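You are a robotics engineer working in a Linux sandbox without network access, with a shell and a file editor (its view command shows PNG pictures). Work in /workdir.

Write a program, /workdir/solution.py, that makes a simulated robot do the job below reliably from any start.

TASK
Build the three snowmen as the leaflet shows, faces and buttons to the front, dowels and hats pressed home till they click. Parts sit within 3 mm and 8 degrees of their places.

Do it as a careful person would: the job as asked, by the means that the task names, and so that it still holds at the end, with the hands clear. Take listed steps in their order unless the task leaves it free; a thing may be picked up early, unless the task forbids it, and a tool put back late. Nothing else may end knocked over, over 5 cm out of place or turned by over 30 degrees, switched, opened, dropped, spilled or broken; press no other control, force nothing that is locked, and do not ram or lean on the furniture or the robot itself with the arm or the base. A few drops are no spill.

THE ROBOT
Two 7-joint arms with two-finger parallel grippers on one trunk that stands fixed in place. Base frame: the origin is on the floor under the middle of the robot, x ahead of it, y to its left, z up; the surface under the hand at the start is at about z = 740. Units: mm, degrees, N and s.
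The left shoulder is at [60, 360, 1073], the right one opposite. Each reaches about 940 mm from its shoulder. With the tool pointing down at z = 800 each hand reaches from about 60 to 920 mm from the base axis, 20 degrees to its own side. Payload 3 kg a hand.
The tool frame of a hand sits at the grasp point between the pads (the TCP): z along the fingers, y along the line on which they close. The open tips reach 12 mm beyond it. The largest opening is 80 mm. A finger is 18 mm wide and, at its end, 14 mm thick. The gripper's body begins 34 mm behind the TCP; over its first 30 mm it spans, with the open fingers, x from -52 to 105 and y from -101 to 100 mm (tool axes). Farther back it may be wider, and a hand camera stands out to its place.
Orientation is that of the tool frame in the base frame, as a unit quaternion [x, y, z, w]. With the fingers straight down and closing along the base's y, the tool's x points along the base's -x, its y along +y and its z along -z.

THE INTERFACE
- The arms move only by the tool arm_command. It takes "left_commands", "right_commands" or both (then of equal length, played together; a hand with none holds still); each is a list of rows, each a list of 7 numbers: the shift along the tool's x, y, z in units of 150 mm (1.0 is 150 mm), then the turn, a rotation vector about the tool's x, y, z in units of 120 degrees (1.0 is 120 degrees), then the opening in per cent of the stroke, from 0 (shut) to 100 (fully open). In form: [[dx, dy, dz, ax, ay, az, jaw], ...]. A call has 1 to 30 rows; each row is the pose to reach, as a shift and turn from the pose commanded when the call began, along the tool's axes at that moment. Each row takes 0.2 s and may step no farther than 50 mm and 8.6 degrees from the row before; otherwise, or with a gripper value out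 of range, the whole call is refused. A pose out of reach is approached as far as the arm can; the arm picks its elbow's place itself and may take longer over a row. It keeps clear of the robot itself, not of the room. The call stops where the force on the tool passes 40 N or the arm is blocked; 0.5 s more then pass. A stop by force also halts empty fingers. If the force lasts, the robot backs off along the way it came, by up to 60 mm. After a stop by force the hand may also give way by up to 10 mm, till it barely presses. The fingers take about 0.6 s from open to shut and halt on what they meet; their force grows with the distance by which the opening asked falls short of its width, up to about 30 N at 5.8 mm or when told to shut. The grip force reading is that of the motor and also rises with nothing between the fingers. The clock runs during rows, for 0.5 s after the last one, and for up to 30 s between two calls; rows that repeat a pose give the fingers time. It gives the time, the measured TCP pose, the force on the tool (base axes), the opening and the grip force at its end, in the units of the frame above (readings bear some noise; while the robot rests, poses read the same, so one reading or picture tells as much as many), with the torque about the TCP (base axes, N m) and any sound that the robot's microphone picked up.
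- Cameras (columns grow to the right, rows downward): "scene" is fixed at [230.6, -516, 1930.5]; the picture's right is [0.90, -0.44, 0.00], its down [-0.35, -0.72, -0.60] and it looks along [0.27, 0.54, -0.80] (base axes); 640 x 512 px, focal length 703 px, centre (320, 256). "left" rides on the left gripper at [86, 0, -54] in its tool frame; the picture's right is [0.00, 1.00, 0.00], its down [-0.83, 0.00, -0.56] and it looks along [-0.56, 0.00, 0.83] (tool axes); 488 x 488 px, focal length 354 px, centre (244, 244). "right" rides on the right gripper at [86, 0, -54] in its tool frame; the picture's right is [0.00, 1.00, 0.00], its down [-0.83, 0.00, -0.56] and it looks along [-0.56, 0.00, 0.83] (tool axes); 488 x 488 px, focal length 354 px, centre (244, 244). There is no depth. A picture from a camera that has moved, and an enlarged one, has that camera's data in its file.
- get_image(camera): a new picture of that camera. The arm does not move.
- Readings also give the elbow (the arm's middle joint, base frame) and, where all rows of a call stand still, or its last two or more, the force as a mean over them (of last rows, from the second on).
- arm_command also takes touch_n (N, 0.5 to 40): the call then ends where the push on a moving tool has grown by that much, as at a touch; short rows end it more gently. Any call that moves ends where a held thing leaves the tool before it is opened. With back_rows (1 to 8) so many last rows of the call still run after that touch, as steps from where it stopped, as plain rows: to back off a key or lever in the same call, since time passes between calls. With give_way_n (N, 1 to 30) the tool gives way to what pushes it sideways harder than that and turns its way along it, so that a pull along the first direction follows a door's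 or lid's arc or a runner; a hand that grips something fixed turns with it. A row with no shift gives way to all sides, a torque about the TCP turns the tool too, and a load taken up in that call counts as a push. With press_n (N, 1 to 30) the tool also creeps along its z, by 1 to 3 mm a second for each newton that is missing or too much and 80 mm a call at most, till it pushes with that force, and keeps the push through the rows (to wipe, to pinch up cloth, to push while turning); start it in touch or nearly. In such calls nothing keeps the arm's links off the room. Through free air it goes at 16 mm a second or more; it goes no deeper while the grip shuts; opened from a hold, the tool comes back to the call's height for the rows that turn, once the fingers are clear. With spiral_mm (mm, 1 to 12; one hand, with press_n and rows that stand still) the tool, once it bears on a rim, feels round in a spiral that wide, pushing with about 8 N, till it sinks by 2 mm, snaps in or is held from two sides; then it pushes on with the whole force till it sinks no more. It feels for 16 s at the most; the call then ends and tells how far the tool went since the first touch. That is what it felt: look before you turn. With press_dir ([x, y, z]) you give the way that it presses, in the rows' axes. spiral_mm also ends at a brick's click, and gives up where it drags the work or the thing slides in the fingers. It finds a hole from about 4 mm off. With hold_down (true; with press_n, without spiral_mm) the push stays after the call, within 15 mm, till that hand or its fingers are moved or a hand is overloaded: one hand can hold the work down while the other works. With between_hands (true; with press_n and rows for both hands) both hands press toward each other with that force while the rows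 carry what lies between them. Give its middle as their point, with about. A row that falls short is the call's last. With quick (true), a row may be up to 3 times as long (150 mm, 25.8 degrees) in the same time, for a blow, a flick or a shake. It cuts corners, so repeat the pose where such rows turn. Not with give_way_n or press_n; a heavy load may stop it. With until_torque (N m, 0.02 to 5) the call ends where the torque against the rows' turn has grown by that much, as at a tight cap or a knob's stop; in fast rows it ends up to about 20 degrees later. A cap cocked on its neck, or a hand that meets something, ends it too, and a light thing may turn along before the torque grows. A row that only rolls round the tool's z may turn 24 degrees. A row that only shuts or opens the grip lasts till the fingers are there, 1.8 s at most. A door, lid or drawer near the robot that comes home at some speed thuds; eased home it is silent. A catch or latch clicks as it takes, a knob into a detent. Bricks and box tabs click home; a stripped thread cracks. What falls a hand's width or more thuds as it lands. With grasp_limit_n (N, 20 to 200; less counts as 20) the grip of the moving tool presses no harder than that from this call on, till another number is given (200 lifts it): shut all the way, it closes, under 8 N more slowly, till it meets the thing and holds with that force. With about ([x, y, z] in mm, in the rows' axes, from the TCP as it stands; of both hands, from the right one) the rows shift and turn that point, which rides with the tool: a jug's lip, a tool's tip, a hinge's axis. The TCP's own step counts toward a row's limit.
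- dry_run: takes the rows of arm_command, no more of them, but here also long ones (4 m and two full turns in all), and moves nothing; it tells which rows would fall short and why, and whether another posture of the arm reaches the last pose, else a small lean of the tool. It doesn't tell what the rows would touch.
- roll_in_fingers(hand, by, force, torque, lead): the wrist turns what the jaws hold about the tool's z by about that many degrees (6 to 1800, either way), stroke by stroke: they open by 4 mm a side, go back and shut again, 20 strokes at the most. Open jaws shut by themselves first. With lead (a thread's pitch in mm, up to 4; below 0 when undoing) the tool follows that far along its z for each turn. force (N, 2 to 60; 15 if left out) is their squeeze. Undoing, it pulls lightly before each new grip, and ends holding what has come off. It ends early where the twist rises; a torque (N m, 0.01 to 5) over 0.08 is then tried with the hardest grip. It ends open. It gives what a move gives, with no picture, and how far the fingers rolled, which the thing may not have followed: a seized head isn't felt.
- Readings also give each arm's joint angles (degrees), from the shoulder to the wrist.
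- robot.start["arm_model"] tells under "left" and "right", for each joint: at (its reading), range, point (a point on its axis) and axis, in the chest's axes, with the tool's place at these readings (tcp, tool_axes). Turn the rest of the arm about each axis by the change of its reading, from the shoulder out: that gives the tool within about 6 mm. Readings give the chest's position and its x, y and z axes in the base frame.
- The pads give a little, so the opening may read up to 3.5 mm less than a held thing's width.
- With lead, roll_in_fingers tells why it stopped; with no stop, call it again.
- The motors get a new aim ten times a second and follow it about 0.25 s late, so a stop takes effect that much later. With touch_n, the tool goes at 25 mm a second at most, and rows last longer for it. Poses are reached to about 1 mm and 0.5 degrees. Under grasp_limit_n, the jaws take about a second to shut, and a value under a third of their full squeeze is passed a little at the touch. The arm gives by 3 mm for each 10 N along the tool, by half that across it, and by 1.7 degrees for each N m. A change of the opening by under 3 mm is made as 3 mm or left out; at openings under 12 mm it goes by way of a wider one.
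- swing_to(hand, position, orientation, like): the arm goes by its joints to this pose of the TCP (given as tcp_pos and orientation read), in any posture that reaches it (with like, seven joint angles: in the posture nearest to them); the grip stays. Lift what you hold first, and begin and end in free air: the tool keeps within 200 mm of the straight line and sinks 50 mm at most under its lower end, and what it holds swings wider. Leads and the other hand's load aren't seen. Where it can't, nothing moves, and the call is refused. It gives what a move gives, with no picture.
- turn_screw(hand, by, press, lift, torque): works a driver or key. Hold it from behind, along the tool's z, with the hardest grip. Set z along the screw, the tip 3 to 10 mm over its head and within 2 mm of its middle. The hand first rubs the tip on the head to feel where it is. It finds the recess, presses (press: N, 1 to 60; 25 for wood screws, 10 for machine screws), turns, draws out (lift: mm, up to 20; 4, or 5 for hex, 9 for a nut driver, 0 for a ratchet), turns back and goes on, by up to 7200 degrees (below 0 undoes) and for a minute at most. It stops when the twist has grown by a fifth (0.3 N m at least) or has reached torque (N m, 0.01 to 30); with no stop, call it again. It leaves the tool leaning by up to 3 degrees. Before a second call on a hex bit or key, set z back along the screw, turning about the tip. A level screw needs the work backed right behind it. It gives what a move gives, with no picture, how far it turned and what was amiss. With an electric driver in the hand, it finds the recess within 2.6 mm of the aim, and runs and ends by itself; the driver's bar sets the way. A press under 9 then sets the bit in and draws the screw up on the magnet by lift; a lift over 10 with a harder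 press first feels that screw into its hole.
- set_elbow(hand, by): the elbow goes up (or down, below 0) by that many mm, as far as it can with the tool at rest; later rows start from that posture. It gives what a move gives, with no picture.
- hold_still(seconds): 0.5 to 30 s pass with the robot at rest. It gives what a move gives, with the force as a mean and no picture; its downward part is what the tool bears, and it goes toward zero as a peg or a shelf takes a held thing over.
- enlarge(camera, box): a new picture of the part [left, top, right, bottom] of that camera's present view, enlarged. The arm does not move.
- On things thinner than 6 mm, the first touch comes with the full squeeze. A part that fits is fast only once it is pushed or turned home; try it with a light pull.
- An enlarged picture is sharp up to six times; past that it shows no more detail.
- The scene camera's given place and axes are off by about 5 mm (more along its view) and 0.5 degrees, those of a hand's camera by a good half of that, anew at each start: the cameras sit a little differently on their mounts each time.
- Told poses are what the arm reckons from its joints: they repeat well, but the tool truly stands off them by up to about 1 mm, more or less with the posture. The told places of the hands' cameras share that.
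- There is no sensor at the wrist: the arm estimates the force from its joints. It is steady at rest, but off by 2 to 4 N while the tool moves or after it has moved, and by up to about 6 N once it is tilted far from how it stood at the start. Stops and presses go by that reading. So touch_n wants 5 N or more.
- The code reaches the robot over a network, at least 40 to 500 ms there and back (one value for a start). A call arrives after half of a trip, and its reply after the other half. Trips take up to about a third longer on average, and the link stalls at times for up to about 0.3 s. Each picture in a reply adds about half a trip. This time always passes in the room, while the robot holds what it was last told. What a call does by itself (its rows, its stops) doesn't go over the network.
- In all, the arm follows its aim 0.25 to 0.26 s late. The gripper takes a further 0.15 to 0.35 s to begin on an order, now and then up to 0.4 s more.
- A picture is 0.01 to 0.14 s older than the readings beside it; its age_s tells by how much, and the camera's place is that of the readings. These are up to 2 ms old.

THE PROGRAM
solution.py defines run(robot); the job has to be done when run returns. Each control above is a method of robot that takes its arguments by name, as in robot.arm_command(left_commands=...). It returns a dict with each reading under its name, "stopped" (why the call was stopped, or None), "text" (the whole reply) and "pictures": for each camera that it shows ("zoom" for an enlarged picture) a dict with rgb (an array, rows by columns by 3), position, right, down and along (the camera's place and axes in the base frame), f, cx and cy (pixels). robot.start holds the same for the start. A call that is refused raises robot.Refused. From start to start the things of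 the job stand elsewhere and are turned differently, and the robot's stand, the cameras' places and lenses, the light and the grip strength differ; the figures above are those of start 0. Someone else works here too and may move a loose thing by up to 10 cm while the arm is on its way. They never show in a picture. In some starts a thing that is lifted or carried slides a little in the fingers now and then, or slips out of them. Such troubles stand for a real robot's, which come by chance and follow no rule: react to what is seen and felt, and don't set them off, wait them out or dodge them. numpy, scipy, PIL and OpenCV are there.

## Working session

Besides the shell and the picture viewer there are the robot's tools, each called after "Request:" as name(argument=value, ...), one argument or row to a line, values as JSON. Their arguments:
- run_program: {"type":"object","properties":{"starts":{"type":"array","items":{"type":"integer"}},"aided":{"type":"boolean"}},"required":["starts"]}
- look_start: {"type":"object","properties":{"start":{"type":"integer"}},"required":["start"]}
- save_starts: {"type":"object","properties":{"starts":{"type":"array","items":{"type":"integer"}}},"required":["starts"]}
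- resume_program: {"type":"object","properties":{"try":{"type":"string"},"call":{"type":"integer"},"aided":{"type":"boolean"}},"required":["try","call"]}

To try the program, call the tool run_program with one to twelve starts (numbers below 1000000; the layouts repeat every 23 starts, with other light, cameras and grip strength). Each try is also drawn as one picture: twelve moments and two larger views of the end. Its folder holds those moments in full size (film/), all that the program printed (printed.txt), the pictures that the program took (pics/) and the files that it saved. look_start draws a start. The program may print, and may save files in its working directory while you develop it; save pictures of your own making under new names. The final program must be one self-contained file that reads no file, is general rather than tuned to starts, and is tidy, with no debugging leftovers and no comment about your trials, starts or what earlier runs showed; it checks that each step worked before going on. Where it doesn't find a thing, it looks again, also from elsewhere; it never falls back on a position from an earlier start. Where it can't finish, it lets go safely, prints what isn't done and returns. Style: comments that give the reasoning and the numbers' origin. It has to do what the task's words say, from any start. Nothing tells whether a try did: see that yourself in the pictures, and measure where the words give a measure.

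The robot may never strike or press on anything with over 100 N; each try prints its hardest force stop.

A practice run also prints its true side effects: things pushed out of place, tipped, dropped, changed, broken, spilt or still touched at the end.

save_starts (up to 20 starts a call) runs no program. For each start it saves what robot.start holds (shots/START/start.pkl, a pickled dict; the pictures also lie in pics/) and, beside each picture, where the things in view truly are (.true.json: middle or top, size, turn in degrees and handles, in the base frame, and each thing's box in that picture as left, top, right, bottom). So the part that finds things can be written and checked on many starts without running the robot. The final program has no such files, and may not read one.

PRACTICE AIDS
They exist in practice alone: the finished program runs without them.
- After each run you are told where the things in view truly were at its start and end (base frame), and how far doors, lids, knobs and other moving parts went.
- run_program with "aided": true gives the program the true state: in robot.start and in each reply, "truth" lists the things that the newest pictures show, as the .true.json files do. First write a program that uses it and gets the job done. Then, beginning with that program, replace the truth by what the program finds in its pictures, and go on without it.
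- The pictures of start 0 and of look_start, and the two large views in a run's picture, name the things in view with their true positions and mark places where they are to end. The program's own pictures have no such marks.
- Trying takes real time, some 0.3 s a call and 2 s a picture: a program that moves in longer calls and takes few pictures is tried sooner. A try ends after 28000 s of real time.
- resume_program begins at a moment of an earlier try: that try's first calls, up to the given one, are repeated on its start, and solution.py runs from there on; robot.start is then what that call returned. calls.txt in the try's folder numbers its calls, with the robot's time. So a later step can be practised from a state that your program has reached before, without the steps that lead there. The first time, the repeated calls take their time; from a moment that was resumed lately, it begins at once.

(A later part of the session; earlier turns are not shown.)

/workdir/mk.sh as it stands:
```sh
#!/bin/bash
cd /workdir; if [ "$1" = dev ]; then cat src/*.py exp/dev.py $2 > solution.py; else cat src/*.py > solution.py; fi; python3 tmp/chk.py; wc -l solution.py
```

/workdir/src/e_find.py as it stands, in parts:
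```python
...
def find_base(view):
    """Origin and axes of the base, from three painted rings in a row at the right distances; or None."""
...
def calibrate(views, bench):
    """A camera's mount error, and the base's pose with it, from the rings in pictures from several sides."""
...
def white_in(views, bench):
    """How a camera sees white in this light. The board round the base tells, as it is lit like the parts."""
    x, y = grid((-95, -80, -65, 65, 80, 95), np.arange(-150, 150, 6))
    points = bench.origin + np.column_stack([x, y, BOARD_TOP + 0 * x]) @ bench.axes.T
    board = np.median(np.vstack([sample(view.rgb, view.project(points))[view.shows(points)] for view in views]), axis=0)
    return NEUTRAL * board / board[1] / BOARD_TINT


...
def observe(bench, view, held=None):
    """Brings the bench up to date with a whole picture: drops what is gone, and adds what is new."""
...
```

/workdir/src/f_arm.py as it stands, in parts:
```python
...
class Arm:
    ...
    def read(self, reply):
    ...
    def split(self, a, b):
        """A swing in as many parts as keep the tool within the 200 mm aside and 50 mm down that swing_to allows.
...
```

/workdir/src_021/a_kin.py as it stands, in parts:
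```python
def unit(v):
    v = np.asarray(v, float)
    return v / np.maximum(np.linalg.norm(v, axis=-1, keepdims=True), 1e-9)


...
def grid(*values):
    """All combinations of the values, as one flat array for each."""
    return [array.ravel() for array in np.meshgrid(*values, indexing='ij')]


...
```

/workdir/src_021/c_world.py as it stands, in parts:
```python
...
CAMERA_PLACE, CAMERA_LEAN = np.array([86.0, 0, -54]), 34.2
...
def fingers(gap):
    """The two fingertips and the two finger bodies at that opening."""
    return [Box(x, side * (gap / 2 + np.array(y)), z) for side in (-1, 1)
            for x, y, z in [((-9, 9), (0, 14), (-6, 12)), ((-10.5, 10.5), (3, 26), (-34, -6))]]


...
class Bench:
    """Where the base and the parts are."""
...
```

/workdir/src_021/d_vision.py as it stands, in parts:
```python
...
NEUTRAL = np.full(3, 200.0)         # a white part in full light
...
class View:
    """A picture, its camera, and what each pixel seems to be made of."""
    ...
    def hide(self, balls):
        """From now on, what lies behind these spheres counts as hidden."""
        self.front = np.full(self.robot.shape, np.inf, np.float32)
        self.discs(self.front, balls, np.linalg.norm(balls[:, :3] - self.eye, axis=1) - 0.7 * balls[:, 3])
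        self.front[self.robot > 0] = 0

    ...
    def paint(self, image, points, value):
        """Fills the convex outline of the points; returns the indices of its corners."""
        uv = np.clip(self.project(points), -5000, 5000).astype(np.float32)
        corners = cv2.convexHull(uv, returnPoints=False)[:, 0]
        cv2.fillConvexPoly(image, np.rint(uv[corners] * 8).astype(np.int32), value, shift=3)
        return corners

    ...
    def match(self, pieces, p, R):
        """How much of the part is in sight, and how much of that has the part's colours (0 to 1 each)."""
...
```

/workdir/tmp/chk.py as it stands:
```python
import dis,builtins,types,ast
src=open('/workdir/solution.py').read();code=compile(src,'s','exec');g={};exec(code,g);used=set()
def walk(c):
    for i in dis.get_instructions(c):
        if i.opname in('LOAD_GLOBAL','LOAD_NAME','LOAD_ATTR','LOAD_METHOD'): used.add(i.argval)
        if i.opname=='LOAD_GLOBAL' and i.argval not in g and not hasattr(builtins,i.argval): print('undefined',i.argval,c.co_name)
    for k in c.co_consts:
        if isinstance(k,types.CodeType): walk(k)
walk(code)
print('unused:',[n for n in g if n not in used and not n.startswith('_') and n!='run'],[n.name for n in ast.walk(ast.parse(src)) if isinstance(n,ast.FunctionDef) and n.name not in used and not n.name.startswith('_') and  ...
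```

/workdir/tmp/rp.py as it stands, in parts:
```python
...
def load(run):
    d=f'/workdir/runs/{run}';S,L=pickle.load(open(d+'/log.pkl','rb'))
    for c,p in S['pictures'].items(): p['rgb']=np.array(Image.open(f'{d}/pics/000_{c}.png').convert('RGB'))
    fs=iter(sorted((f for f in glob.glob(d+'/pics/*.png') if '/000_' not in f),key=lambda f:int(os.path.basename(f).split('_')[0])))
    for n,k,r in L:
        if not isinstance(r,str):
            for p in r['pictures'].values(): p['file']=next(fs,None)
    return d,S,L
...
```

View /workdir/tmp/g.png

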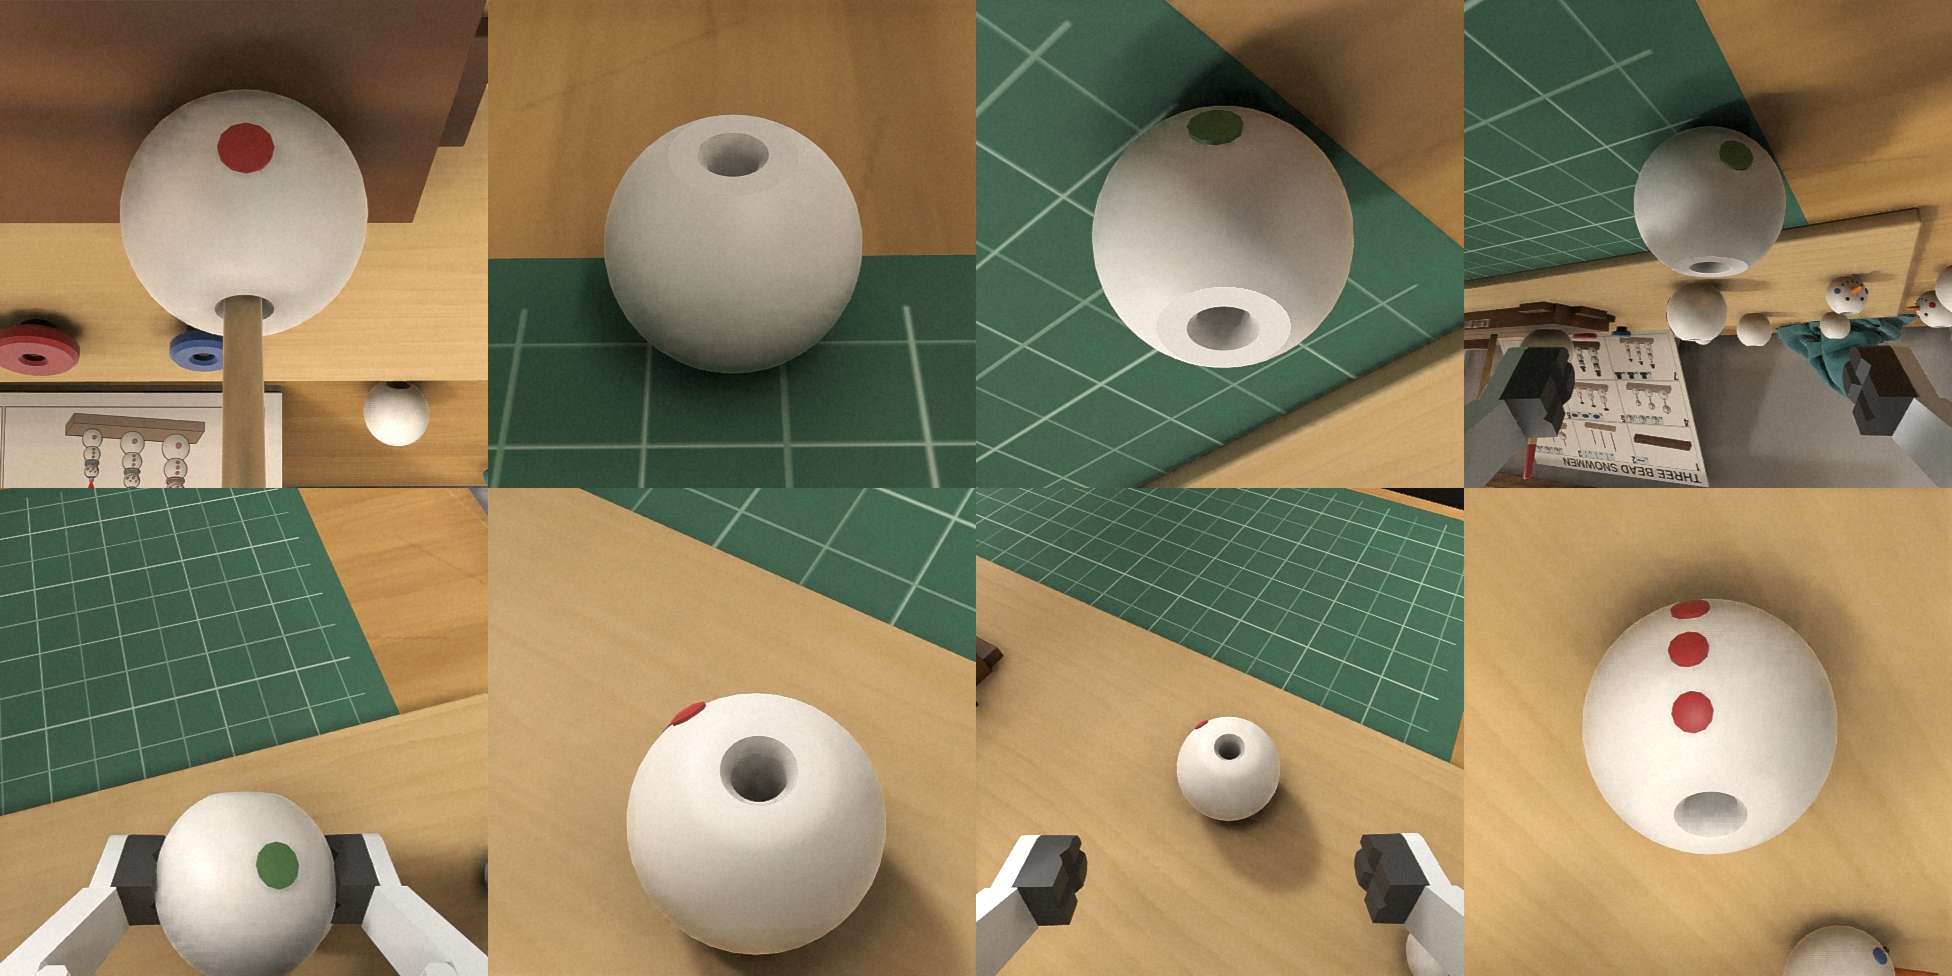

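```bash
cd /workdir && cat tmp/lib.py; grep -h -A3 "set_down" runs/027_start100/dev.txt | head -30; ls runs | grep -E "^0(15|17|18|26|27)" | wc -l
```

```text
import pickle,json,sys,time,glob
for _f in sorted(glob.glob('/workdir/src/*.py')): exec(compile(open(_f).read(),_f,'exec'))
from PIL import Image
np.set_printoptions(suppress=True,precision=2,linewidth=200)
def overlay(view,items,rgb=None):
    im=np.clip(view.rgb if rgb is None else rgb,0,255).astype(np.uint8).copy()
    for pieces,p,R in items:
        for m,P,N in view.outline(pieces,p,R):
            for u in view.project(P): cv2.circle(im,tuple(np.rint(u*8).astype(int)),7,(255,0,255),-1,cv2.LINE_AA,3)
    return im
def montage(ims,n,path='/workdir/tmp/g.png',size=None):
    if size: ims=[cv2.resize(i,(size,size),interpolation=cv2.INTER_AREA) for i in ims]
    ims=list(ims)+[ims[0]*0]*(-len(ims)%n)
    Image.fromarray(np.vstack([np.hstack(ims[i:i+n]) for i in range(0,len(ims),n)])).save(path)
def truth(s):
    T={}
    for c in ['scene','left','right']:
        for t in json.load(open(f'/workdir/shots/{s}/pics/000_{c}.true.json'))['things']: T[t['name']]=t
    return T
def start(s): return pickle.load(open(f'/workdir/shots/{s}/start.pkl','rb'))
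def logview(l,mount=np.zeros(6),white=np.full(3,185.)):
    h=l['cam'];r=l['read'];p=np.array(r[h+'_tcp_pos']);R=Rotation.from_quat(r[h+'_orientation']).as_matrix()
    v=View(dict(l,position=p+R@CAMERA_PLACE),mount,white)
    for box in fingers(r[h+'_grip_width']):
        v.paint(v.robot,p+(box.middle+(box.grid()-box.middle)*(1+1.2/box.half))@R.T,1)
    v.hide(np.zeros((0,4)));v.tool=p,R
    return v
exec(open('/workdir/tmp/rp.py').read())
import re
class Run:
    """Views of a logged run, with the mounts that it had found."""
    def __init__(s,run):
        s.d,s.S,s.L=load(run);s.start=s.S;s.bench=b=Bench();s.arms={h:Arm(s,h,b) for h in('left','right')}
        s.arms['left'].other,s.arms['right'].other=s.arms['right'],s.arms['left']
        for h,l in zip(('left','right'),[l for l in open(s.d+'/dev.txt') if ' calibrate [' in l]):
            m=re.search(r'calibrate (\[.*?\]) \[(.*?)\] (\S+)',l);s.arms[h].mount=np.array(eval(m[1]));b.origin=np.array(m[2].split(),float);b.axes=turn(Z,float(m[3]))
        for h,a in s.arms.items():
            rgb=s.S['pictures'][h]['rgb'];w=np.median(np.hstack([rgb[405:425,2:12],rgb[405:425,476:486]]).reshape(-1,3),axis=0);a.old_white=w*np.sqrt(200/w[1])
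            calls=[i for i,(n,k,x) in enumerate(s.L,1) if n in('get_image','enlarge') and k['camera']==h][:4]
            if calls: a.white=white_in([s.view(i) for i in calls],b)
    def view(s,i):
        r=next((r for n,k,r in s.L[:i][::-1] if not isinstance(r,str) and 'left_tcp_pos' in r),s.S)
        for a in s.arms.values(): a.read(r)
        s.arm=s.arms[s.L[i-1][1]['camera']]
        return s.arm.seen(pic(s.d,s.L,i))
    def truth(s,i):
        T={}
        for n,k,r in s.L[:i]:
            if not isinstance(r,str):
                for t in r.get('truth') or []: T[t['name']]=t
        return T
def restore(run,i):
    """Bench things as at the last observe at or before call i."""
    snap=pickle.load(open(run.d+'/snap.pkl','rb'));k=max(j for j in snap if j<=i);run.bench.things=[]
    for kind,col,p,R,named,oriented,built,pixel,ex in snap[k]:
        t=Thing(SHAPES[kind,col],p,R);t.named,t.oriented,t.built,t.pixel,t.examined=named,oriented,built,pixel,ex;run.bench.things.append(t)
    return k
[142-147] t251 set_down 
[147-160] t274 examine green ball [561.2 404.3 770.1] tilt 0.0 yaw -135.1 | T [561.0, 406.0, 770.0] 0 -135.0
[160-167] t289 grasp green ball left on_its_seat cost 20 [-40, 57, 0] hold [-4.  0.  6.] w 45.8/47.0
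[167-168] t290 lift 
--
[219-224] t396 set_down 
[224-243] t427 examine blue ball?~ [579.6 445.9 766.6] tilt 0.0 yaw 90.0 | T [579.0, 447.0, 767.0] 0 90.0
[243-248] t439 grasp blue ball left on_the_table cost 9 [-65, -24, 0] hold [0.5 0.  6. ] w 36.3/39.0
[248-249] t440 lift 
--
[249-256] t453 set_down 
[256-275] t480 examine green belly [378.7 526.4 757.1] tilt 0.0 yaw -109.0 | T [378.0, 527.0, 757.0] 0 -110.0
[275-282] t494 grasp blue ball left on_the_table cost 4 [-155, 12, 0] hold [-0.8  0.   3. ] w 38.2/39.0
[282-283] t496 lift 
--
[283-288] t505 set_down 
[288-307] t537 examine blue ball?~ [580.1 445.1 766.4] tilt 0.0 yaw 90.0 | T [579.0, 446.0, 767.0] 0 90.0
[307-312] t549 grasp blue ball left on_the_table cost 3 [-85, 0, 0] hold [0.2 0.  3.4] w 38.2/39.0
[312-313] t550 lift 
--
[313-318] t559 set_down 
[318-335] t586 examine blue ball?~ [580.1 445.7 766.7] tilt 0.0 yaw 90.0 | T [580.0, 446.0, 767.0] 0 90.0
[335-341] t599 grasp blue ball left on_the_table cost 3 [65, 0, 0] hold [0.3 0.  3.2] w 38.2/39.0
[341-342] t600 lift 
--
[342-347] t610 set_down 
[347-364] t636 examine blue ball?~ [581.4 444.  766.5] tilt 0.0 yaw 90.0 | T [580.0, 445.0, 767.0] 0 89.0
[364-366] t640 grasp TROUBLE it is no longer where it was
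[366-369] t645 inspect blue ball?~ [599.9  38.3 787.4] tilt 0.0 yaw -90.0 | T [515.0, 518.0, 767.0] 0 98.0 high 0.0 it is not on its snowman
--
60
```

```bash
cd /workdir && cat > tmp/t82.py <<'EOF'
import glob,re,pickle,sys
import numpy as np
from scipy.spatial.transform import Rotation
rows=[]
for d in sorted(glob.glob('/workdir/runs/0*_start*')):
    if d.split('/')[-1][:3] not in sys.argv[1:]: continue
    try: L=open(d+'/dev.txt').read().split('\n')
    except: continue
    S,LOG=pickle.load(open(d+'/log.pkl','rb'))
    o=re.search(r'calibrate \[.*?\] \[(.*?)\]',' '.join(L))[1].split();o=np.array(o,float)
    for i,l in enumerate(L):
        if ' set_down' in l and 'TROUBLE' not in l and 'release' in L[i-1]:
            m=re.match(r'\[(\d+)-(\d+)\] t\d+ release (\w+) (\w+)(\??~?) \[(.*?)\] tilt (\S+) yaw (\S+)',L[i-1])
            if m[4] not in('ball','belly','head'): continue
            p=np.array(m[6].split(),float);end=int(m[2])
            g=[x for x in L[:i] if 'gauge_hold' in x][-1]
            tool=re.search(r'tool (\[.*\])',g)[1]
            ax=np.array(eval(re.search(r'axis (\[.*?\])',g)[1]))
            T=None
            for n,k,r in LOG[end:end+12]:
                if isinstance(r,str): continue
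                for t in r.get('truth') or []:
                    w=t['name'].split()
                    if w[0]==m[3] and m[4] in w and T is None: T=t
            if T is None: print(d[-12:],m[3],m[4],'no truth');continue
            dd=np.array(T['centre'])-p
            if float(m[7])>10: rows.append((np.linalg.norm(dd[:2]),f"{d[-12:]} {end} {m[3]} {m[4]}{m[5]} at {(p-o)[:2].round()} tilt {m[7]} -> {T['tilt']} moved {dd.round()} tool {tool} axis_y {ax[1]:.2f}"))
for r in sorted(rows): print(r[1])
EOF
python3 tmp/t82.py 015 017 018 026 027
```

```text
Traceback (most recent call last):
  File "/workdir/tmp/t82.py", line 10, in <module>
    o=re.search(r'calibrate \[.*?\] \[(.*?)\]',' '.join(L))[1].split();o=np.array(o,float)
      ~~~~~~~~~~~~~~~~~~~~~~~~~~~~~~~~~~~~~~~~~~~~~~~~~~~~~^^^
TypeError: 'NoneType' object is not subscriptable
```

```bash
cd /workdir && sed -i "s|    o=re.search(r'calibrate|    if ' calibrate [' not in ' '.join(L): continue\n    o=re.search(r'calibrate|" tmp/t82.py && python3 tmp/t82.py 015 017 018 026 027
```

```text
/027_start88 blue ball no truth
/027_start90 blue ball no truth
/015_start34 537 blue belly at [-180.  102.] tilt 42.1 -> 139 moved [-0.  0.  0.] tool [39, -20, 2] axis_y 0.09
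/027_start93 181 green ball at [-180.  280.] tilt 90.0 -> 90 moved [-0.  0. -0.] tool [91, 54, 0] axis_y 0.00
/015_start38 142 green ball at [-180.   99.] tilt 90.0 -> 90 moved [-0.  0. -0.] tool [105, 54, 0] axis_y -0.00
/015_start24 176 green ball at [-181.   80.] tilt 90.2 -> 90 moved [ 0.  0. -0.] tool [90, 54, 0] axis_y 0.00
/018_start70 188 green ball at [-182.  280.] tilt 89.9 -> 90 moved [ 0. -0. -0.] tool [-30, 54, 0] axis_y 0.00
/015_start39 222 red belly at [-182.   61.] tilt 90.0 -> 90 moved [ 0. -1. -0.] tool [90, 54, 0] axis_y 0.00
/015_start39 343 blue belly at [-160.  339.] tilt 41.9 -> 42 moved [-0. -1.  0.] tool [-30, 47, 0] axis_y 0.01
/026_start84 142 green ball at [-181.  100.] tilt 90.1 -> 90 moved [ 1.  0. -0.] tool [105, 54, 0] axis_y 0.00
/026_start85 326 red belly at [-180.  219.] tilt 90.0 -> 90 moved [-1.  0. -0.] tool [105, 54, 0] axis_y 0.00
/015_start36 525 blue head at [-158.  261.] tilt 112.9 -> 67 moved [ 1. -1.  4.] tool [180, -16, 0] axis_y 0.00
/015_start34 582 blue belly at [-181.  101.] tilt 90.0 -> 90 moved [1. 1. 0.] tool [75, -33, 0] axis_y -0.00
/027_start91 337 red belly at [-222.  400.] tilt 42.0 -> 42 moved [-0.  2. -0.] tool [174, 47, -2] axis_y -0.07
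/015_start36 637 blue head at [-180.   83.] tilt 67.0 -> 67 moved [ 1. -2.  4.] tool [-121, -7, 0] axis_y 0.02
/018_start74 290 blue ball at [-180.  -80.] tilt 90.0 -> 90 moved [ 2. -0.  0.] tool [60, 54, 0] axis_y 0.00
26_start1115 365 blue belly at [-61. 259.] tilt 42.3 -> 41 moved [-1.  2.  0.] tool [-10, -32, 3] axis_y 0.66
/027_start91 312 red belly at [-220.  380.] tilt 113.1 -> 113 moved [ 0.  2. -0.] tool [-180, 43, 0] axis_y 0.00
/017_start50 956 red head at [-182.   41.] tilt 42.0 -> 42 moved [2. 0. 3.] tool [19, -26, -2] axis_y -0.06
/027_start98 545 green head at [-181.  341.] tilt 66.9 -> 41 moved [ 1. -2. -2.] tool [-174, -26, -3] axis_y -0.09
/015_start35 467 red head at [-161.  358.] tilt 112.9 -> 113 moved [-2. -1.  4.] tool [165, 43, 0] axis_y 0.00
/018_start77 532 red head at [-41. 279.] tilt 112.9 -> 113 moved [-2. -1.  4.] tool [-135, 43, 0] axis_y -0.00
/018_start80 355 blue belly at [-60. 260.] tilt 41.9 -> 41 moved [-3.  1.  0.] tool [-2, -26, 2] axis_y 0.68
/026_start81 628 red head at [-160.  339.] tilt 42.2 -> 42 moved [-2. -2.  3.] tool [-149, -20, 0] axis_y -0.02
/018_start77 556 red head at [-40. 279.] tilt 42.0 -> 42 moved [1. 3. 3.] tool [46, -26, 0] axis_y -0.02
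/017_start50 929 red head at [-202.   42.] tilt 112.9 -> 113 moved [-2. -2.  4.] tool [15, -22, 0] axis_y -0.00
/027_start93 209 green ball at [-180.  280.] tilt 42.2 -> 0 moved [-2. -2. -2.] tool [-91, -26, 1] axis_y 0.02
027_start100 768 blue head at [-61. 281.] tilt 42.0 -> 0 moved [-2. -3. -2.] tool [59, 53, 0] axis_y 0.32
/017_start46 967 green head at [-60. 342.] tilt 42.1 -> 42 moved [-3. -2.  4.] tool [-159, -14, -2] axis_y -0.09
/027_start90 302 green belly at [-180.  100.] tilt 90.3 -> 90 moved [-4.  1.  0.] tool [75, 54, 0] axis_y -0.00
/015_start34 883 blue head at [-59. 281.] tilt 42.0 -> 42 moved [-4.  0.  4.] tool [177, -20, 1] axis_y 0.04
/017_start46 944 green head at [-60. 342.] tilt 113.0 -> 113 moved [-4.  0.  6.] tool [150, 43, 0] axis_y -0.00
26_start1115 337 blue belly at [-61. 259.] tilt 89.8 -> 90 moved [1. 4. 0.] tool [-131, -22, 3] axis_y 0.65
/015_start31 564 blue head at [-62. 281.] tilt 113.0 -> 113 moved [3. 3. 4.] tool [180, -16, 0] axis_y 0.00
/015_start34 856 blue head at [-60. 280.] tilt 113.2 -> 113 moved [4. 1. 4.] tool [-165, -16, 0] axis_y -0.00
/026_start86 113 red ball at [-182.  280.] tilt 90.2 -> 90 moved [ 4.  2. -0.] tool [-94, -24, 2] axis_y 0.14
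/015_start31 595 blue head at [-62. 281.] tilt 41.8 -> 42 moved [-3.  3.  4.] tool [168, -20, -2] axis_y -0.05
/015_start35 489 red head at [-180.  159.] tilt 42.2 -> 42 moved [ 0. -4.  3.] tool [121, 47, 0] axis_y 0.01
/015_start29 499 green head at [-160.  341.] tilt 137.8 -> 139 moved [-5. -1. -4.] tool [-76, -18, -2] axis_y -0.64
/015_start40 112 red ball at [-180.  280.] tilt 89.9 -> 90 moved [-4. -3. -0.] tool [114, 45, -2] axis_y -0.06
/015_start34 508 blue belly at [-40. 261.] tilt 113.0 -> 67 moved [ 5. -1.  0.] tool [-170, 14, -5] axis_y -0.66
/018_start80 331 blue belly at [-59. 260.] tilt 90.1 -> 90 moved [ 5. -1.  0.] tool [-133, -23, 5] axis_y 0.72
/017_start50 501 blue ball at [-181.   62.] tilt 90.0 -> 90 moved [-5.  2.  0.] tool [74, 54, 0] axis_y -0.00
/027_start88 479 green belly at [-179. -239.] tilt 90.0 -> 90 moved [ 5. -0.  0.] tool [-90, 54, 0] axis_y 0.00
/015_start36 611 blue head at [-179.  103.] tilt 113.1 -> 113 moved [4. 4. 4.] tool [-135, -16, 0] axis_y -0.00
/026_start81 602 red head at [-160.  319.] tilt 112.8 -> 113 moved [2. 6. 5.] tool [135, 43, 0] axis_y -0.00
/018_start75 532 green head at [-160.  238.] tilt 113.0 -> 113 moved [ 3. -6. -4.] tool [61, 48, 0] axis_y 0.26
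/015_start44 301 green belly at [-181.  100.] tilt 90.2 -> 90 moved [ 6. -3.  0.] tool [75, 54, 0] axis_y -0.00
/018_start75 557 green head at [-159.  239.] tilt 42.1 -> 41 moved [ 3.  6. -2.] tool [-96, -28, -4] axis_y -0.45
/027_start98 526 green head at [-160.  341.] tilt 138.0 -> 139 moved [-6. -4. -4.] tool [-75, -18, -3] axis_y -0.64
/026_start83 355 blue belly at [-160.  259.] tilt 42.2 -> 42 moved [8. 3. 0.] tool [139, 36, 2] axis_y 0.06
/027_start91 454 green belly at [-178.   79.] tilt 42.2 -> 42 moved [ 8. -0.  0.] tool [36, -28, 3] axis_y 0.45
/015_start37 320 blue belly at [-182.   59.] tilt 41.9 -> 41 moved [-9. -1.  0.] tool [79, 36, 1] axis_y 0.05
/017_start50 455 blue ball?~ at [-181.   62.] tilt 41.5 -> 139 moved [7. 8. 0.] tool [154, 25, 1] axis_y -0.47
/026_start84 339 blue belly?~ at [-62. 280.] tilt 41.7 -> 41 moved [ 4. 10.  0.] tool [-37, 45, 3] axis_y -0.06
/027_start91 425 green belly at [-159.  -21.] tilt 113.4 -> 113 moved [-11.   8.   0.] tool [45, -16, 0] axis_y -0.00
/027_start91 247 red belly at [-180.   80.] tilt 90.1 -> 90 moved [14. -3.  0.] tool [75, -33, 0] axis_y 0.00
/015_start36 550 blue head at [-178.  161.] tilt 42.0 -> 139 moved [ 14. -17.  -2.] tool [95, 47, 2] axis_y 0.06
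/015_start37 506 blue head at [-182.  138.] tilt 137.7 -> 41 moved [ 14. -19.  -2.] tool [-89, 42, 0] axis_y -0.02
027_start100 733 blue head at [-61. 280.] tilt 113.1 -> 113 moved [ 16. -28.  -2.] tool [180, -16, 0] axis_y 0.00
/026_start81 522 red head at [-160.  300.] tilt 112.9 -> 114 moved [13. 37. -1.] tool [135, 43, 0] axis_y 0.00
/026_start81 465 red head at [-160.  340.] tilt 113.2 -> 114 moved [ 0. 45. -3.] tool [150, 43, 0] axis_y 0.00
/015_start29 521 green head at [-160.  220.] tilt 90.1 -> 41 moved [ 26. -76.  -2.] tool [-97, -22, -1] axis_y -0.61
/027_start93 526 blue belly?~ at [-180.  160.] tilt 42.1 -> 0 moved [ 180. -246.   63.] tool [99, 52, 4] axis_y -0.28
/018_start70 582 blue belly?~ at [-180.  160.] tilt 67.1 -> 0 moved [ 181. -246.   63.] tool [73, 37, -6] axis_y -0.28
/015_start36 456 blue belly?~ at [-158.  222.] tilt 42.0 -> 0 moved [ 158. -307.   63.] tool [97, 51, 1] axis_y 0.62
/026_start82 471 blue belly?~ at [-161.  221.] tilt 42.1 -> 0 moved [ 162. -305.   63.] tool [85, 41, 1] axis_y 0.44
/026_start81 425 green belly?~ at [-60. 340.] tilt 41.9 -> 0 moved [  59. -343.   60.] tool [-105, -6, 1] axis_y 0.65
/015_start35 424 green belly?~ at [-60. 338.] tilt 42.1 -> 0 moved [  62. -344.   60.] tool [-100, -8, 3] axis_y 0.66
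/015_start24 612 blue belly?~ at [-160.  260.] tilt 89.7 -> 0 moved [ 159. -348.   63.] tool [-158, 46, 3] axis_y -0.33
```

```bash
cd /workdir && cat > solution.py <<'EOF'
def run(robot):
    s=robot.start
    print({k:v for k,v in s.items() if k.startswith('left') or k in('stopped','t')})
    print(s['text'][:900])
    for i in range(3):
        r=robot.get_image(camera='left')
        print([(t['name'],t['centre'],t['tilt'],t['yaw']) for t in r.get('truth') or [] if 'green buttoned ball' in t['name']])
        r=robot.hold_still(seconds=0.5); print(r['left_force'],r['left_grip_width'])
    robot.get_image(camera='scene')
EOF
```

```text
(no output)
```

Request:
resume_program(
  try="028_start107",
  call=140,
  aided=true,
)

```text
start 107: the program ran to its end; ended at 204 s after 7 calls; force stops 0; side effects: snow green foot is still touched; picture: runs/029_start107/film.png
truly, at the start (base frame, mm): red buttoned ball middle [660.0, 506.0, 774.0], turned -52.0 degrees; red buttoned belly middle [553.0, 418.0, 769.0], turned -21.0 degrees; red scarf ring middle [745.0, 126.0, 760.0], turned -90.0 degrees; red cheeked head middle [705.0, 591.0, 756.0], turned -23.0 degrees; green buttoned ball middle [405.0, 497.0, 761.0], turned 48.0 degrees; green buttoned belly middle [611.0, 602.0, 757.0], turned 116.0 degrees; green scarf ring middle [745.0, 56.0, 760.0], turned -90.0 degrees; green cheeked head middle [743.0, 494.0, 763.0], turned 39.0 degrees; blue buttoned ball middle [711.0, 412.0, 767.0], turned 60.0 degrees; blue buttoned belly middle [828.0, 290.0, 756.0], turned 156.0 degrees; blue scarf ring middle [745.0, 196.0, 760.0], turned -90.0 degrees; blue cheeked head middle [572.0, 526.0, 761.0], turned -117.0 degrees; red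 tipped dowel middle [745.0, -194.0, 830.0], turned -90.0 degrees; red banded hat middle [601.0, -241.0, 762.0], turned 22.0 degrees; green tipped dowel middle [745.0, -254.0, 822.0], turned -90.0 degrees; green banded hat middle [595.0, -84.0, 761.0], turned -90.0 degrees
truly, at the end (base frame, mm): red buttoned ball middle [600.0, 212.0, 794.0], turned -91.0 degrees; red buttoned belly middle [553.0, 418.0, 769.0], turned -21.0 degrees; red scarf ring middle [745.0, 126.0, 760.0], turned -90.0 degrees; green buttoned ball middle [541.0, 406.0, 812.0], turned 75.0 degrees; green buttoned belly middle [611.0, 602.0, 757.0], turned 116.0 degrees; green scarf ring middle [745.0, 56.0, 760.0], turned -90.0 degrees; blue buttoned ball middle [711.0, 412.0, 767.0], turned 60.0 degrees; blue buttoned belly middle [828.0, 290.0, 756.0], turned 156.0 degrees; blue scarf ring middle [745.0, 196.0, 760.0], turned -90.0 degrees; blue cheeked head middle [572.0, 526.0, 761.0], turned -117.0 degrees; red tipped dowel middle [599.0, 211.0, 832.0], turned -111.0 degrees; red banded hat middle [601.0, -241.0, 762.0], turned 22.0 degrees; green tipped dowel middle [599.0, 121.0, 823.0], turned -64.0 degrees; green banded hat middle [595.0, -84.0, 761.0], turned -90.0 degrees; blue banded hat middle [612.0, -168.0, 759.0], turned 13.0 degrees; plinth middle [599.0, 126.0, 759.0], turned -90.0 degrees
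{'stopped': "stopped in row 1 (left hand): the force on the tool changed by as much as was asked; the commanded pose now lies on the row's line, as far along as the tool got", 't': 200.1, 'left_tcp_pos': [543.0, 404.7, 815.0], 'left_orientation': [0.113, 0.883, 0.059, -0.452], 'left_force': [0.1, -0.7, -0.3], 'left_moment': [0.25, 0.16, -0.26], 'left_grip_width': 44.7, 'left_finger_force': 44.5, 'left_joint angles': [1.8, 44.1, -2.1, 95.1, -10.9, 93.9, -10.4], 'left_elbow': [339.3, 354.1, 1242.1], "left joints allow a turn about the tool's z of": [230.0, -170.0]}
t: 200.1
left_tcp_pos: [543.0, 404.7, 815.0]
left_orientation: [0.113, 0.883, 0.059, -0.452]
left_force: [0.1, -0.7, -0.3]
left_moment: [0.25, 0.16, -0.26]
left_grip_width: 44.7
left_finger_force: 44.5
left_joint angles: [1.8, 44.1, -2.1, 95.1, -10.9, 93.9, -10.4]
left_elbow: [339.3, 354.1, 1242.1]
right_tcp_pos: [480.4, -300.0, 1049.9]
right_orientation: [0.002, 1.0, 0.001, -0.002]
right_force: [-0.1, 0.7, 0.5]
right_moment: [-0.18, -0.06, -0.05]
right_grip_width: 79.5
right_finger_force: 0.1
right_joint angles: [8.9, -19.8, -0.8, 143.0, -0.2, 57.0, 8.5]
right_elbow: [31.0, -366.0, 1397.9]
left joints allow a turn about the tool's z of: [230.0, -170.0]
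chest position: [-0.2, 0.0, 1072.8]
chest axes: [[1.0, 0.0, 0.0], [0.0, 1.0, 0.0], [0.0, 0.0, 1.0]]
stopped in row 1 (left hand): the force on the tool changed by as much as was asked; the commanded pose now lies on the row's line, as far
[('green buttoned ball', [541.0, 406.0, 812.0], 90, 75.0)]
[-0.1, -0.7, -0.2] 44.7
[('green buttoned ball', [541.0, 406.0, 812.0], 90, 75.0)]
[0.0, -0.6, -0.4] 44.7
[('green buttoned ball', [541.0, 406.0, 812.0], 90, 75.0)]
[0.1, -0.8, -0.4] 44.7
```

```bash
cd /workdir && ./mk.sh >/dev/null; cat > tmp/t83.py <<'EOF'
import glob,re,pickle,sys,collections
import numpy as np
from scipy.spatial.transform import Rotation
np.set_printoptions(suppress=True,precision=1,linewidth=200)
C=collections.Counter()
for d in sorted(glob.glob('/workdir/runs/0*_start*')):
    if d.split('/')[-1][:3] not in sys.argv[1:]: continue
    try: S,LOG=pickle.load(open(d+'/log.pkl','rb'))
    except: continue
    spans=[(int(m[1]),int(m[2]),m[3]) for l in open(d+'/dev.txt') for m in [re.match(r'\[(\d+)-(\d+)\] t\d+ (\w+)',l)] if m and m[3] in('grasp','lift','set_down','enter','settle')]
    last=S;seq=[]
    def flush():
        global seq
        if seq:
            i=seq[0][0];w=[s[2] for s in spans if s[0]<i<=s[1]];w=w[0] if w else '?'
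            C[w,seq[0][1],len(seq),seq[-1][4]]+=1
            if len(seq)>1 and seq[0][1]<10: print(d[-12:],i,w,seq[0][1],' | '.join(f'{a:.1f}/{b:.1f}{"S" if st else ""} F{f}' for _,_,a,b,st,f in seq))
        seq=[]
    for i,(n,k,r) in enumerate(LOG,1):
        if isinstance(r,str): continue
        if n=='arm_command' and 'touch_n' in k:
            h='left' if 'left_commands' in k else 'right'
            want=np.linalg.norm(k[h+'_commands'][-1][:3])*150;got=np.linalg.norm(np.array(r[h+'_tcp_pos'])-last[h+'_tcp_pos'])
            if seq and (seq[-1][1]!=k['touch_n'] or not seq[-1][4]): flush()
            seq.append((i,k['touch_n'],got,want,bool(r['stopped']),np.array(r[h+'_force'])))
        else: flush()
        if 'left_tcp_pos' in r: last=r
for k in sorted(C): print(k,C[k])
EOF
python3 tmp/t83.py 015 017 018 026 027 > tmp/t83.txt; grep -c start tmp/t83.txt; grep -v start tmp/t83.txt; grep start tmp/t83.txt | awk '{print $3}' | sort | uniq -c; grep start tmp/t83.txt | grep -v " enter " | cut -c1-220 | head -90
```

```text
86
('?', 7, 1, False) 9
('?', 7, 1, True) 3
('enter', 7, 1, False) 1056
('enter', 7, 2, False) 5
('enter', 7, 2, True) 15
('enter', 7, 3, False) 1
('grasp', 8, 1, False) 1547
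('grasp', 8, 1, True) 1
('grasp', 8, 3, False) 1
('lift', 9, 1, False) 1
('set_down', 7, 1, False) 53
('set_down', 7, 1, True) 194
('set_down', 7, 2, False) 1
('set_down', 7, 2, True) 18
('settle', 8, 1, False) 571
('settle', 8, 1, True) 109
('settle', 8, 2, False) 12
('settle', 8, 2, True) 30
('settle', 8, 3, False) 1
('settle', 8, 5, False) 1
('settle', 8, 6, True) 1
('settle', 16, 1, False) 2
('settle', 16, 1, True) 10
('settle', 20, 1, False) 19
('settle', 20, 1, True) 335
('settle', 30, 1, False) 1
('settle', 30, 1, True) 3
     21 enter
      1 grasp
     19 set_down
     45 settle
/015_start24 146 settle 8 19.9/128.4S F[ 0.1 -0.3 -0.7] | 106.8/109.4S F[-0.6  2.   0.2]
/015_start29 518 set_down 7 42.7/55.0S F[-1.1  2.4  0.7] | 0.2/11.8S F[-1.9  1.6  1.6]
/015_start30 666 settle 8 19.2/22.5S F[ 0.9  2.9 -1.3] | 0.4/3.5 F[1.  3.4 0. ]
/015_start31 362 settle 8 53.5/58.8S F[-0.8  1.1 -0.7] | 0.5/5.4S F[-1.4  1.  -0.7]
/015_start31 536 set_down 7 53.9/56.7S F[-1.4  0.1 -0.7] | 0.1/3.2S F[-1.6  0.  -1. ]
/015_start34 563 settle 8 55.5/58.8S F[ 0.5 -0.4  3.8] | 0.4/3.1 F[0.6 0.1 8.1]
/015_start34 767 settle 8 13.0/27.0S F[-0.2  1.8  1.3] | 13.2/14.3 F[0.5 0.9 4.9]
/015_start35 507 settle 8 27.9/31.7S F[ 0.4 -1.9  0.4] | 1.1/4.1S F[ 0.1 -2.2  2.1]
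/015_start36 182 set_down 7 55.5/59.9S F[-2.  -0.2  3. ] | 0.1/3.9S F[-1.9  0.9  4.8]
/015_start36 547 set_down 7 53.2/56.0S F[-0.9  0.4  2.4] | 0.4/3.1S F[-1.6  0.6  1.7]
/015_start38 165 settle 8 106.7/110.4S F[-1.1  0.1 -0.9] | 0.1/3.8S F[-0.7  0.2 -1. ]
/015_start38 290 settle 8 64.7/68.7S F[-0.6 -1.2 -2. ] | 0.3/4.7S F[-1.1 -1.1 -2. ]
/015_start38 503 settle 8 23.7/27.1S F[-0.2 -1.1  0. ] | 0.8/3.4S F[ 0.2 -2.  -0.3]
/015_start39 247 settle 8 75.3/79.5S F[ 2.8 -1.1  1.8] | 0.5/3.6 F[ 3.2 -1.1  8.3]
/015_start39 366 settle 8 54.9/58.7S F[-1.2 -1.3  3.4] | 0.8/4.0S F[-0.8 -2.2  2.4]
/015_start40 480 settle 8 1.4/31.6S F[-1.6  0.3  0. ] | 0.6/31.0S F[-0.4 -1.  -0.2]
/015_start44 239 settle 8 76.4/79.7S F[-2.3  1.8 -0.6] | 0.2/3.4S F[-2.1  2.5  0.9]
/015_start44 320 set_down 7 51.6/55.9S F[ 0.6  0.5 -0.2] | 0.2/4.0S F[-0.1  0.7  0.2]
/015_start44 347 settle 8 64.7/68.6S F[-2.6  2.5  0. ] | 0.1/4.3S F[-2.8  2.7 -0.3]
/015_start44 394 settle 8 54.1/58.7S F[-2.5  3.1  0. ] | 0.4/4.5S F[-2.4  2.5  0.1]
/017_start48 136 set_down 7 52.4/56.0S F[3.3 0.6 1.5] | 0.0/3.8S F[2.3 0.6 1.4]
/017_start48 396 set_down 7 53.5/55.7S F[ 1.5 -1.8  1.2] | 0.1/3.1S F[ 1.3 -1.9  0.5]
/017_start49 601 settle 8 5.2/31.4S F[-0.6  0.   0.2] | 25.1/26.5S F[-0.2  0.6  2.1]
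/017_start49 656 settle 8 19.1/22.4S F[1.2 1.7 4.7] | 0.9/3.7 F[ 2.6  1.5 10.3]
/017_start50 521 settle 8 90.8/93.6S F[-0.8 -1.3  2.1] | 0.1/3.1 F[-1.2 -1.8  7. ]
/017_start51 357 settle 8 2.2/58.7S F[-1.3  0.  -3.8] | 1.7/57.0S F[-1.5 -1.7 -4.2]
/017_start55 410 settle 8 74.4/79.5S F[1.3 1.  2.5] | 0.2/5.3S F[1.5 1.4 2.4]
/017_start55 509 settle 8 53.7/58.8S F[ 0.6 -0.9  1.2] | 0.7/5.0S F[ 1.3 -1.1  0.7]
/017_start56 212 settle 8 27.4/128.6S F[-0.3 -1.3 -2.4] | 16.6/101.0S F[-1.8 -0.4 -0.1] | 23.3/84.4S F[-2.1  0.6  0. ] | 9.1/61.0S F[-0.4 -1.6 -1.3] | 48.7/51.9S F[-0.6 -1.3  2.1] | 0.1/3.3S F[-0.2 -2.3  1.5]
/017_start56 390 settle 8 55.3/58.9S F[-1.3  0.7 -1.2] | 0.6/4.0S F[-1.5  0.8 -0.8]
/018_start69 427 settle 8 2.9/31.6S F[-0.3  2.2  1. ] | 0.4/28.7S F[-1.3  1.7  0.5]
/018_start69 486 settle 8 15.8/27.1S F[-1.4  0.7 -1.9] | 4.9/12.1S F[-0.5  0.6 -0.7] | 3.9/7.3 F[-1.   1.6  5.5]
/018_start71 267 set_down 7 50.6/55.0S F[-0.6 -3.3  0.2] | 0.1/4.2S F[-0.8 -2.9  1.6]
/018_start72 475 settle 8 15.7/22.4S F[-2.5 -0.9  1.1] | 5.9/6.9 F[0.7 0.9 1.5]
/018_start75 276 settle 8 88.9/93.5S F[-0.8  1.2  3. ] | 0.2/4.5S F[-0.6  1.5  0.5]
/018_start75 302 settle 8 19.0/79.6S F[-0.4  3.6 -3.3] | 4.9/61.2S F[-0.8  2.1 -4.4] | 8.0/56.4S F[-1.   1.8 -3. ] | 23.3/48.4S F[ 0.4  1.5 -2.4] | 19.7/25.0 F[-0.2  3.2  6.6]
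/018_start75 606 settle 8 21.9/26.9S F[-0.4 -0.5  2.3] | 1.0/4.8S F[-0.2 -0.1 -0.5]
/018_start76 298 settle 8 63.6/68.7S F[-1.3  0.8  0. ] | 0.9/5.1S F[-1.3  1.2  0.8]
/018_start76 366 settle 8 54.1/58.9S F[-0.7  2.3  0.5] | 0.1/4.7S F[-0.4  2.4  0.6]
/018_start76 493 settle 8 22.9/26.9S F[-0.3  0.5  3.3] | 0.1/4.2S F[-0.5  0.2  1.9]
/018_start76 518 settle 8 18.5/22.4S F[-1.2  1.   2.1] | 1.0/3.4S F[-1.2  1.2  3.4]
/018_start77 169 settle 8 107.3/110.5S F[-0.5  0.2  0.7] | 0.1/3.6S F[-0.3  0.4  0.5]
/018_start77 510 set_down 7 52.8/56.7S F[1.3 0.2 0.8] | 0.3/3.9S F[ 0.5 -0.6  0.8]
/018_start77 579 settle 8 27.5/31.7S F[ 0.8 -0.4  1.8] | 1.8/4.1 F[ 1.9 -1.7  7.9]
/018_start78 336 settle 8 49.9/58.8S F[-1.5 -1.1  0. ] | 0.2/8.9S F[-1.5 -0.2 -0.3]
/018_start80 328 set_down 7 52.1/55.5S F[ 0.4 -0.2  2.3] | 0.3/3.5 F[ 0.3 -0.7  7.1]
26_start1007 256 settle 8 76.1/79.5S F[1.3 0.4 0.7] | 0.0/3.3S F[1.4 0.8 0.6]
26_start1021 189 set_down 7 53.4/56.1S F[-0.3  0.9  0.1] | 0.6/3.0S F[ 0.   0.8 -0.3]
26_start1115 334 set_down 7 52.4/55.5S F[-0.4 -0.9  1.7] | 0.1/3.1S F[-0.3 -0.9  1.1]
/026_start82 304 settle 8 53.9/58.8S F[ 1.   0.5 -1.7] | 0.8/4.6S F[ 1.2 -0.7 -2.1]
/026_start83 352 set_down 7 52.5/55.5S F[ 0.9  1.2 -0.5] | 0.2/3.0S F[ 0.5  1.3 -0.4]
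/026_start84 507 settle 8 15.7/31.6S F[ 1.1  0.  -1.1] | 14.3/16.1 F[ 1.2 -0.3  3.1]
/026_start85 349 settle 8 76.2/79.5S F[1.3 2.  0.1] | 0.4/3.0 F[-0.3  1.8  6.1]
027_start100 547 settle 8 54.7/58.8S F[-2.9 -0.9 -1.3] | 0.2/4.1S F[-1.7 -1.2 -1.2]
027_start100 711 set_down 7 52.4/55.9S F[-1.  -0.5 -0.7] | 0.2/3.4S F[-1.5 -0.7  0.4]
027_start100 765 set_down 7 50.9/56.0S F[-2.5 -0.9 -0.4] | 0.9/4.8S F[-1.2 -0.1 -1.3]
/027_start88 410 grasp 8 45.8/55.0S F[-0.1 -0.3  0.5] | 2.1/9.6S F[1.4 2.  0.3] | 2.9/7.7 F[0.8 1.8 4.3]
/027_start90 238 settle 8 76.3/79.5S F[-0.2 -1.   0.9] | 0.1/3.5S F[ 1.6 -1.2  0.8]
/027_start90 328 settle 8 65.0/68.6S F[ 1.1 -1.8  0.5] | 0.4/3.4 F[ 0.3 -2.2  7.1]
/027_start92 175 set_down 7 42.8/56.7S F[-0.9  0.9  1.8] | 0.1/14.1S F[-0.7  1.   0.8]
/027_start92 203 set_down 7 52.9/55.7S F[-1.6 -0.2 -0.3] | 0.0/3.1S F[-2.3 -0.5  0. ]
/027_start93 206 set_down 7 55.2/57.7S F[ 2.4 -1.6 -0.1] | 0.2/3.1S F[ 2.9 -0.8 -1.1]
/027_start94 458 settle 8 26.6/31.6S F[1.6 1.1 3.5] | 1.1/5.2S F[0.8 1.2 2.9]
/027_start96 475 settle 8 9.9/27.0S F[-1.7 -0.5  1.6] | 14.6/17.2 F[-1.7  0.4  4. ]
/027_start98 542 set_down 7 46.4/55.3S F[-1.9 -3.1 -1.4] | 1.0/9.1S F[-2.4 -1.  -1.2]
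```

```bash
cd /workdir; cat > tmp/t84.py <<'EOF'
exec(open('/workdir/tmp/lib.py').read())
import os
d='/workdir/runs/028_start107/pics/'
fs=sorted(f for f in os.listdir(d) if f.endswith('.png') and int(f[:3].strip('_'))<175 and f[3]=='_')
def pv(f,mount=np.zeros(6),white=NEUTRAL):
    j=json.load(open(d+f[:-4]+'.json'));j['rgb']=np.array(Image.open(d+f).convert('RGB'));v=View(j,mount,white)
    if 'zoom' not in f:
        R=np.column_stack([j['right'],j['down'],j['along']])@np.array([[0,1,0],[-.83,0,-.56],[-.56,0,.83]]);R=Rotation.from_matrix(R).as_matrix();p=np.array(j['position'])-R@CAMERA_PLACE
        for box in fingers(80): v.paint(v.robot,p+(box.middle+(box.grid()-box.middle)*(1+1.2/box.half))@R.T,1)
    v.hide(np.zeros((0,4)));return v
print(fs)
b=Bench();b.origin,b.axes=find_base(pv('000_right.png')) or find_base(pv('000_scene.png'))
z=[f for f in fs if 'zoom' in f][:4]
vs=[pv(f) for f in z];m,b.origin,b.axes=calibrate(vs,b);w=white_in(vs,b);print(m,b.origin,w)
for f in fs:
    if 'left' in f and not f.startswith('000'):
        v=pv(f,m,w);observe(b,v)
        print(f,[(t.shape.name,t.p.round().tolist()) for t in b.things if np.linalg.norm(t.p-(553,418,769))<40], 'ray',unit(np.array((553,418,769))-v.eye))
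EOF
python3 tmp/t84.py; for a in "015_start29 518" "027_start92 175" "027_start98 542"; do set -- $a; grep -B4 -A3 -E "^\[[0-9]+-$(($2+3))\].*set_down" runs/$1/dev.txt | cut -c1-200; echo; done
```

```text
['000_left.png', '000_right.png', '000_scene.png', '003_zoom.png', '007_zoom.png', '009_zoom.png', '013_zoom.png', '018_left.png', '020_left.png', '022_left.png', '025_left.png', '032_zoom.png', '036_zoom.png', '038_zoom.png', '041_zoom.png', '044_right.png', '047_right.png', '056_right.png', '058_zoom.png', '071_right.png', '079_right.png', '082_zoom.png', '093_right.png', '100_right.png', '102_zoom.png', '117_zoom.png', '124_left.png', '131_left.png', '143_zoom.png', '148_zoom.png', '152_zoom.png', '156_left.png', '166_left.png', '173_zoom.png', '174_left.png']
[-0.85  0.45  0.28 -0.07  0.34  0.06] [599.82 125.16   0.  ] [207.58 200.   185.63]
018_left.png [('green ball', [553.0, 419.0, 771.0])] ray [ 0.14 -0.1  -0.99]
020_left.png [('green ball', [553.0, 419.0, 771.0])] ray [-0.2  -0.14 -0.97]
022_left.png [('green ball', [553.0, 419.0, 771.0])] ray [-0.29  0.49 -0.82]
025_left.png [('green ball', [553.0, 418.0, 771.0])] ray [ 0.11  0.55 -0.83]
124_left.png [('green ball', [553.0, 418.0, 771.0])] ray [-0.59 -0.43 -0.68]
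131_left.png [('green ball', [553.0, 418.0, 771.0])] ray [-0.1   0.53 -0.84]
156_left.png [('green ball', [551.0, 419.0, 770.0])] ray [ 0.88 -0.45 -0.16]
166_left.png [('red ball', [543.0, 406.0, 775.0])] ray [ 0.1   0.08 -0.99]
174_left.png [('red ball', [543.0, 406.0, 775.0])] ray [-0.37 -0.18 -0.91]
[517-517] t991 gauge_hold hold [-2.8 -0.1  7. ] axis [-0.734, -0.607, 0.305] w 30.4 tool [-97, -22, -1]
   call 518 arm_command stopped: stopped in row 2 (left hand): the force on the tool changed  []
   call 519 arm_command stopped: stopped in row 1 (left hand): the force on the tool changed  []
[519-521] t999 release green head [489.5 444.7 755.5] tilt 90.1 yaw -134.5 | T [516.0, 371.0, 754.0] 41 11.0
[511-521] t999 set_down 
[521-528] t1008 examine green head~ [494.4 441.9 755.4] tilt 90.1 yaw -134.5 | T [514.0, 369.0, 753.0] 41 16.0 removed
[528-542] t1033 examine blue belly?~ [514.7 373.1 755.2] tilt 42.0 yaw 98.1 | T [649.0, 137.0, 819.0] 0 -92.0
[542-546] t1042 examine blue head [642.6 521.1 761.1] tilt 0.0 yaw -128.0 | T [638.0, 524.0, 761.0] 0 -129.0

[174-174] t340 gauge_hold hold [ 0.5 -0.7  1.8] axis [-0.206, 0.0, -0.978] w 37.6 tool [101, -12, 0]
   call 175 arm_command stopped: stopped in row 2 (left hand): the force on the tool changed  []
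   call 176 arm_command stopped: stopped in row 1 (left hand): the force on the tool changed  []
[176-178] t348 release blue ball [540.1 514.6 766.4] tilt 0.1 yaw -120.1 | T [540.0, 520.0, 768.0] 42 -132.0
[171-178] t348 set_down 
[178-193] t373 examine blue ball [540.3 518.5 768.7] tilt 42.0 yaw -114.6 | T [540.0, 520.0, 768.0] 42 -132.0
[193-198] t386 grasp blue ball left on_the_table cost 7 [-75, -12, 0] hold [-0.   0.   5.6] w 37.4/39.0
[198-199] t388 lift 

[541-541] t841 gauge_hold hold [0.2 0.  6. ] axis [-0.994, -0.088, 0.057] w 29.8 tool [-174, -26, -3]
   call 542 arm_command stopped: stopped in row 2 (left hand): the force on the tool changed  []
   call 543 arm_command stopped: stopped in row 1 (left hand): the force on the tool changed  []
[543-545] t848 release green head [469.7 565.1 755.5] tilt 66.9 yaw 50.5 | T [470.0, 564.0, 753.0] 41 68.0
[536-545] t848 set_down 
[545-550] t854 examine green head [469.9 565.9 757.1] tilt 42.0 yaw 66.7 | T [471.0, 563.0, 753.0] 41 69.0
[550-558] t869 grasp green head left on_its_seat cost 17 [176, 43, -9] hold [-3.8  0.   6.8] w 30.6/31.0
[558-559] t870 lift 
```

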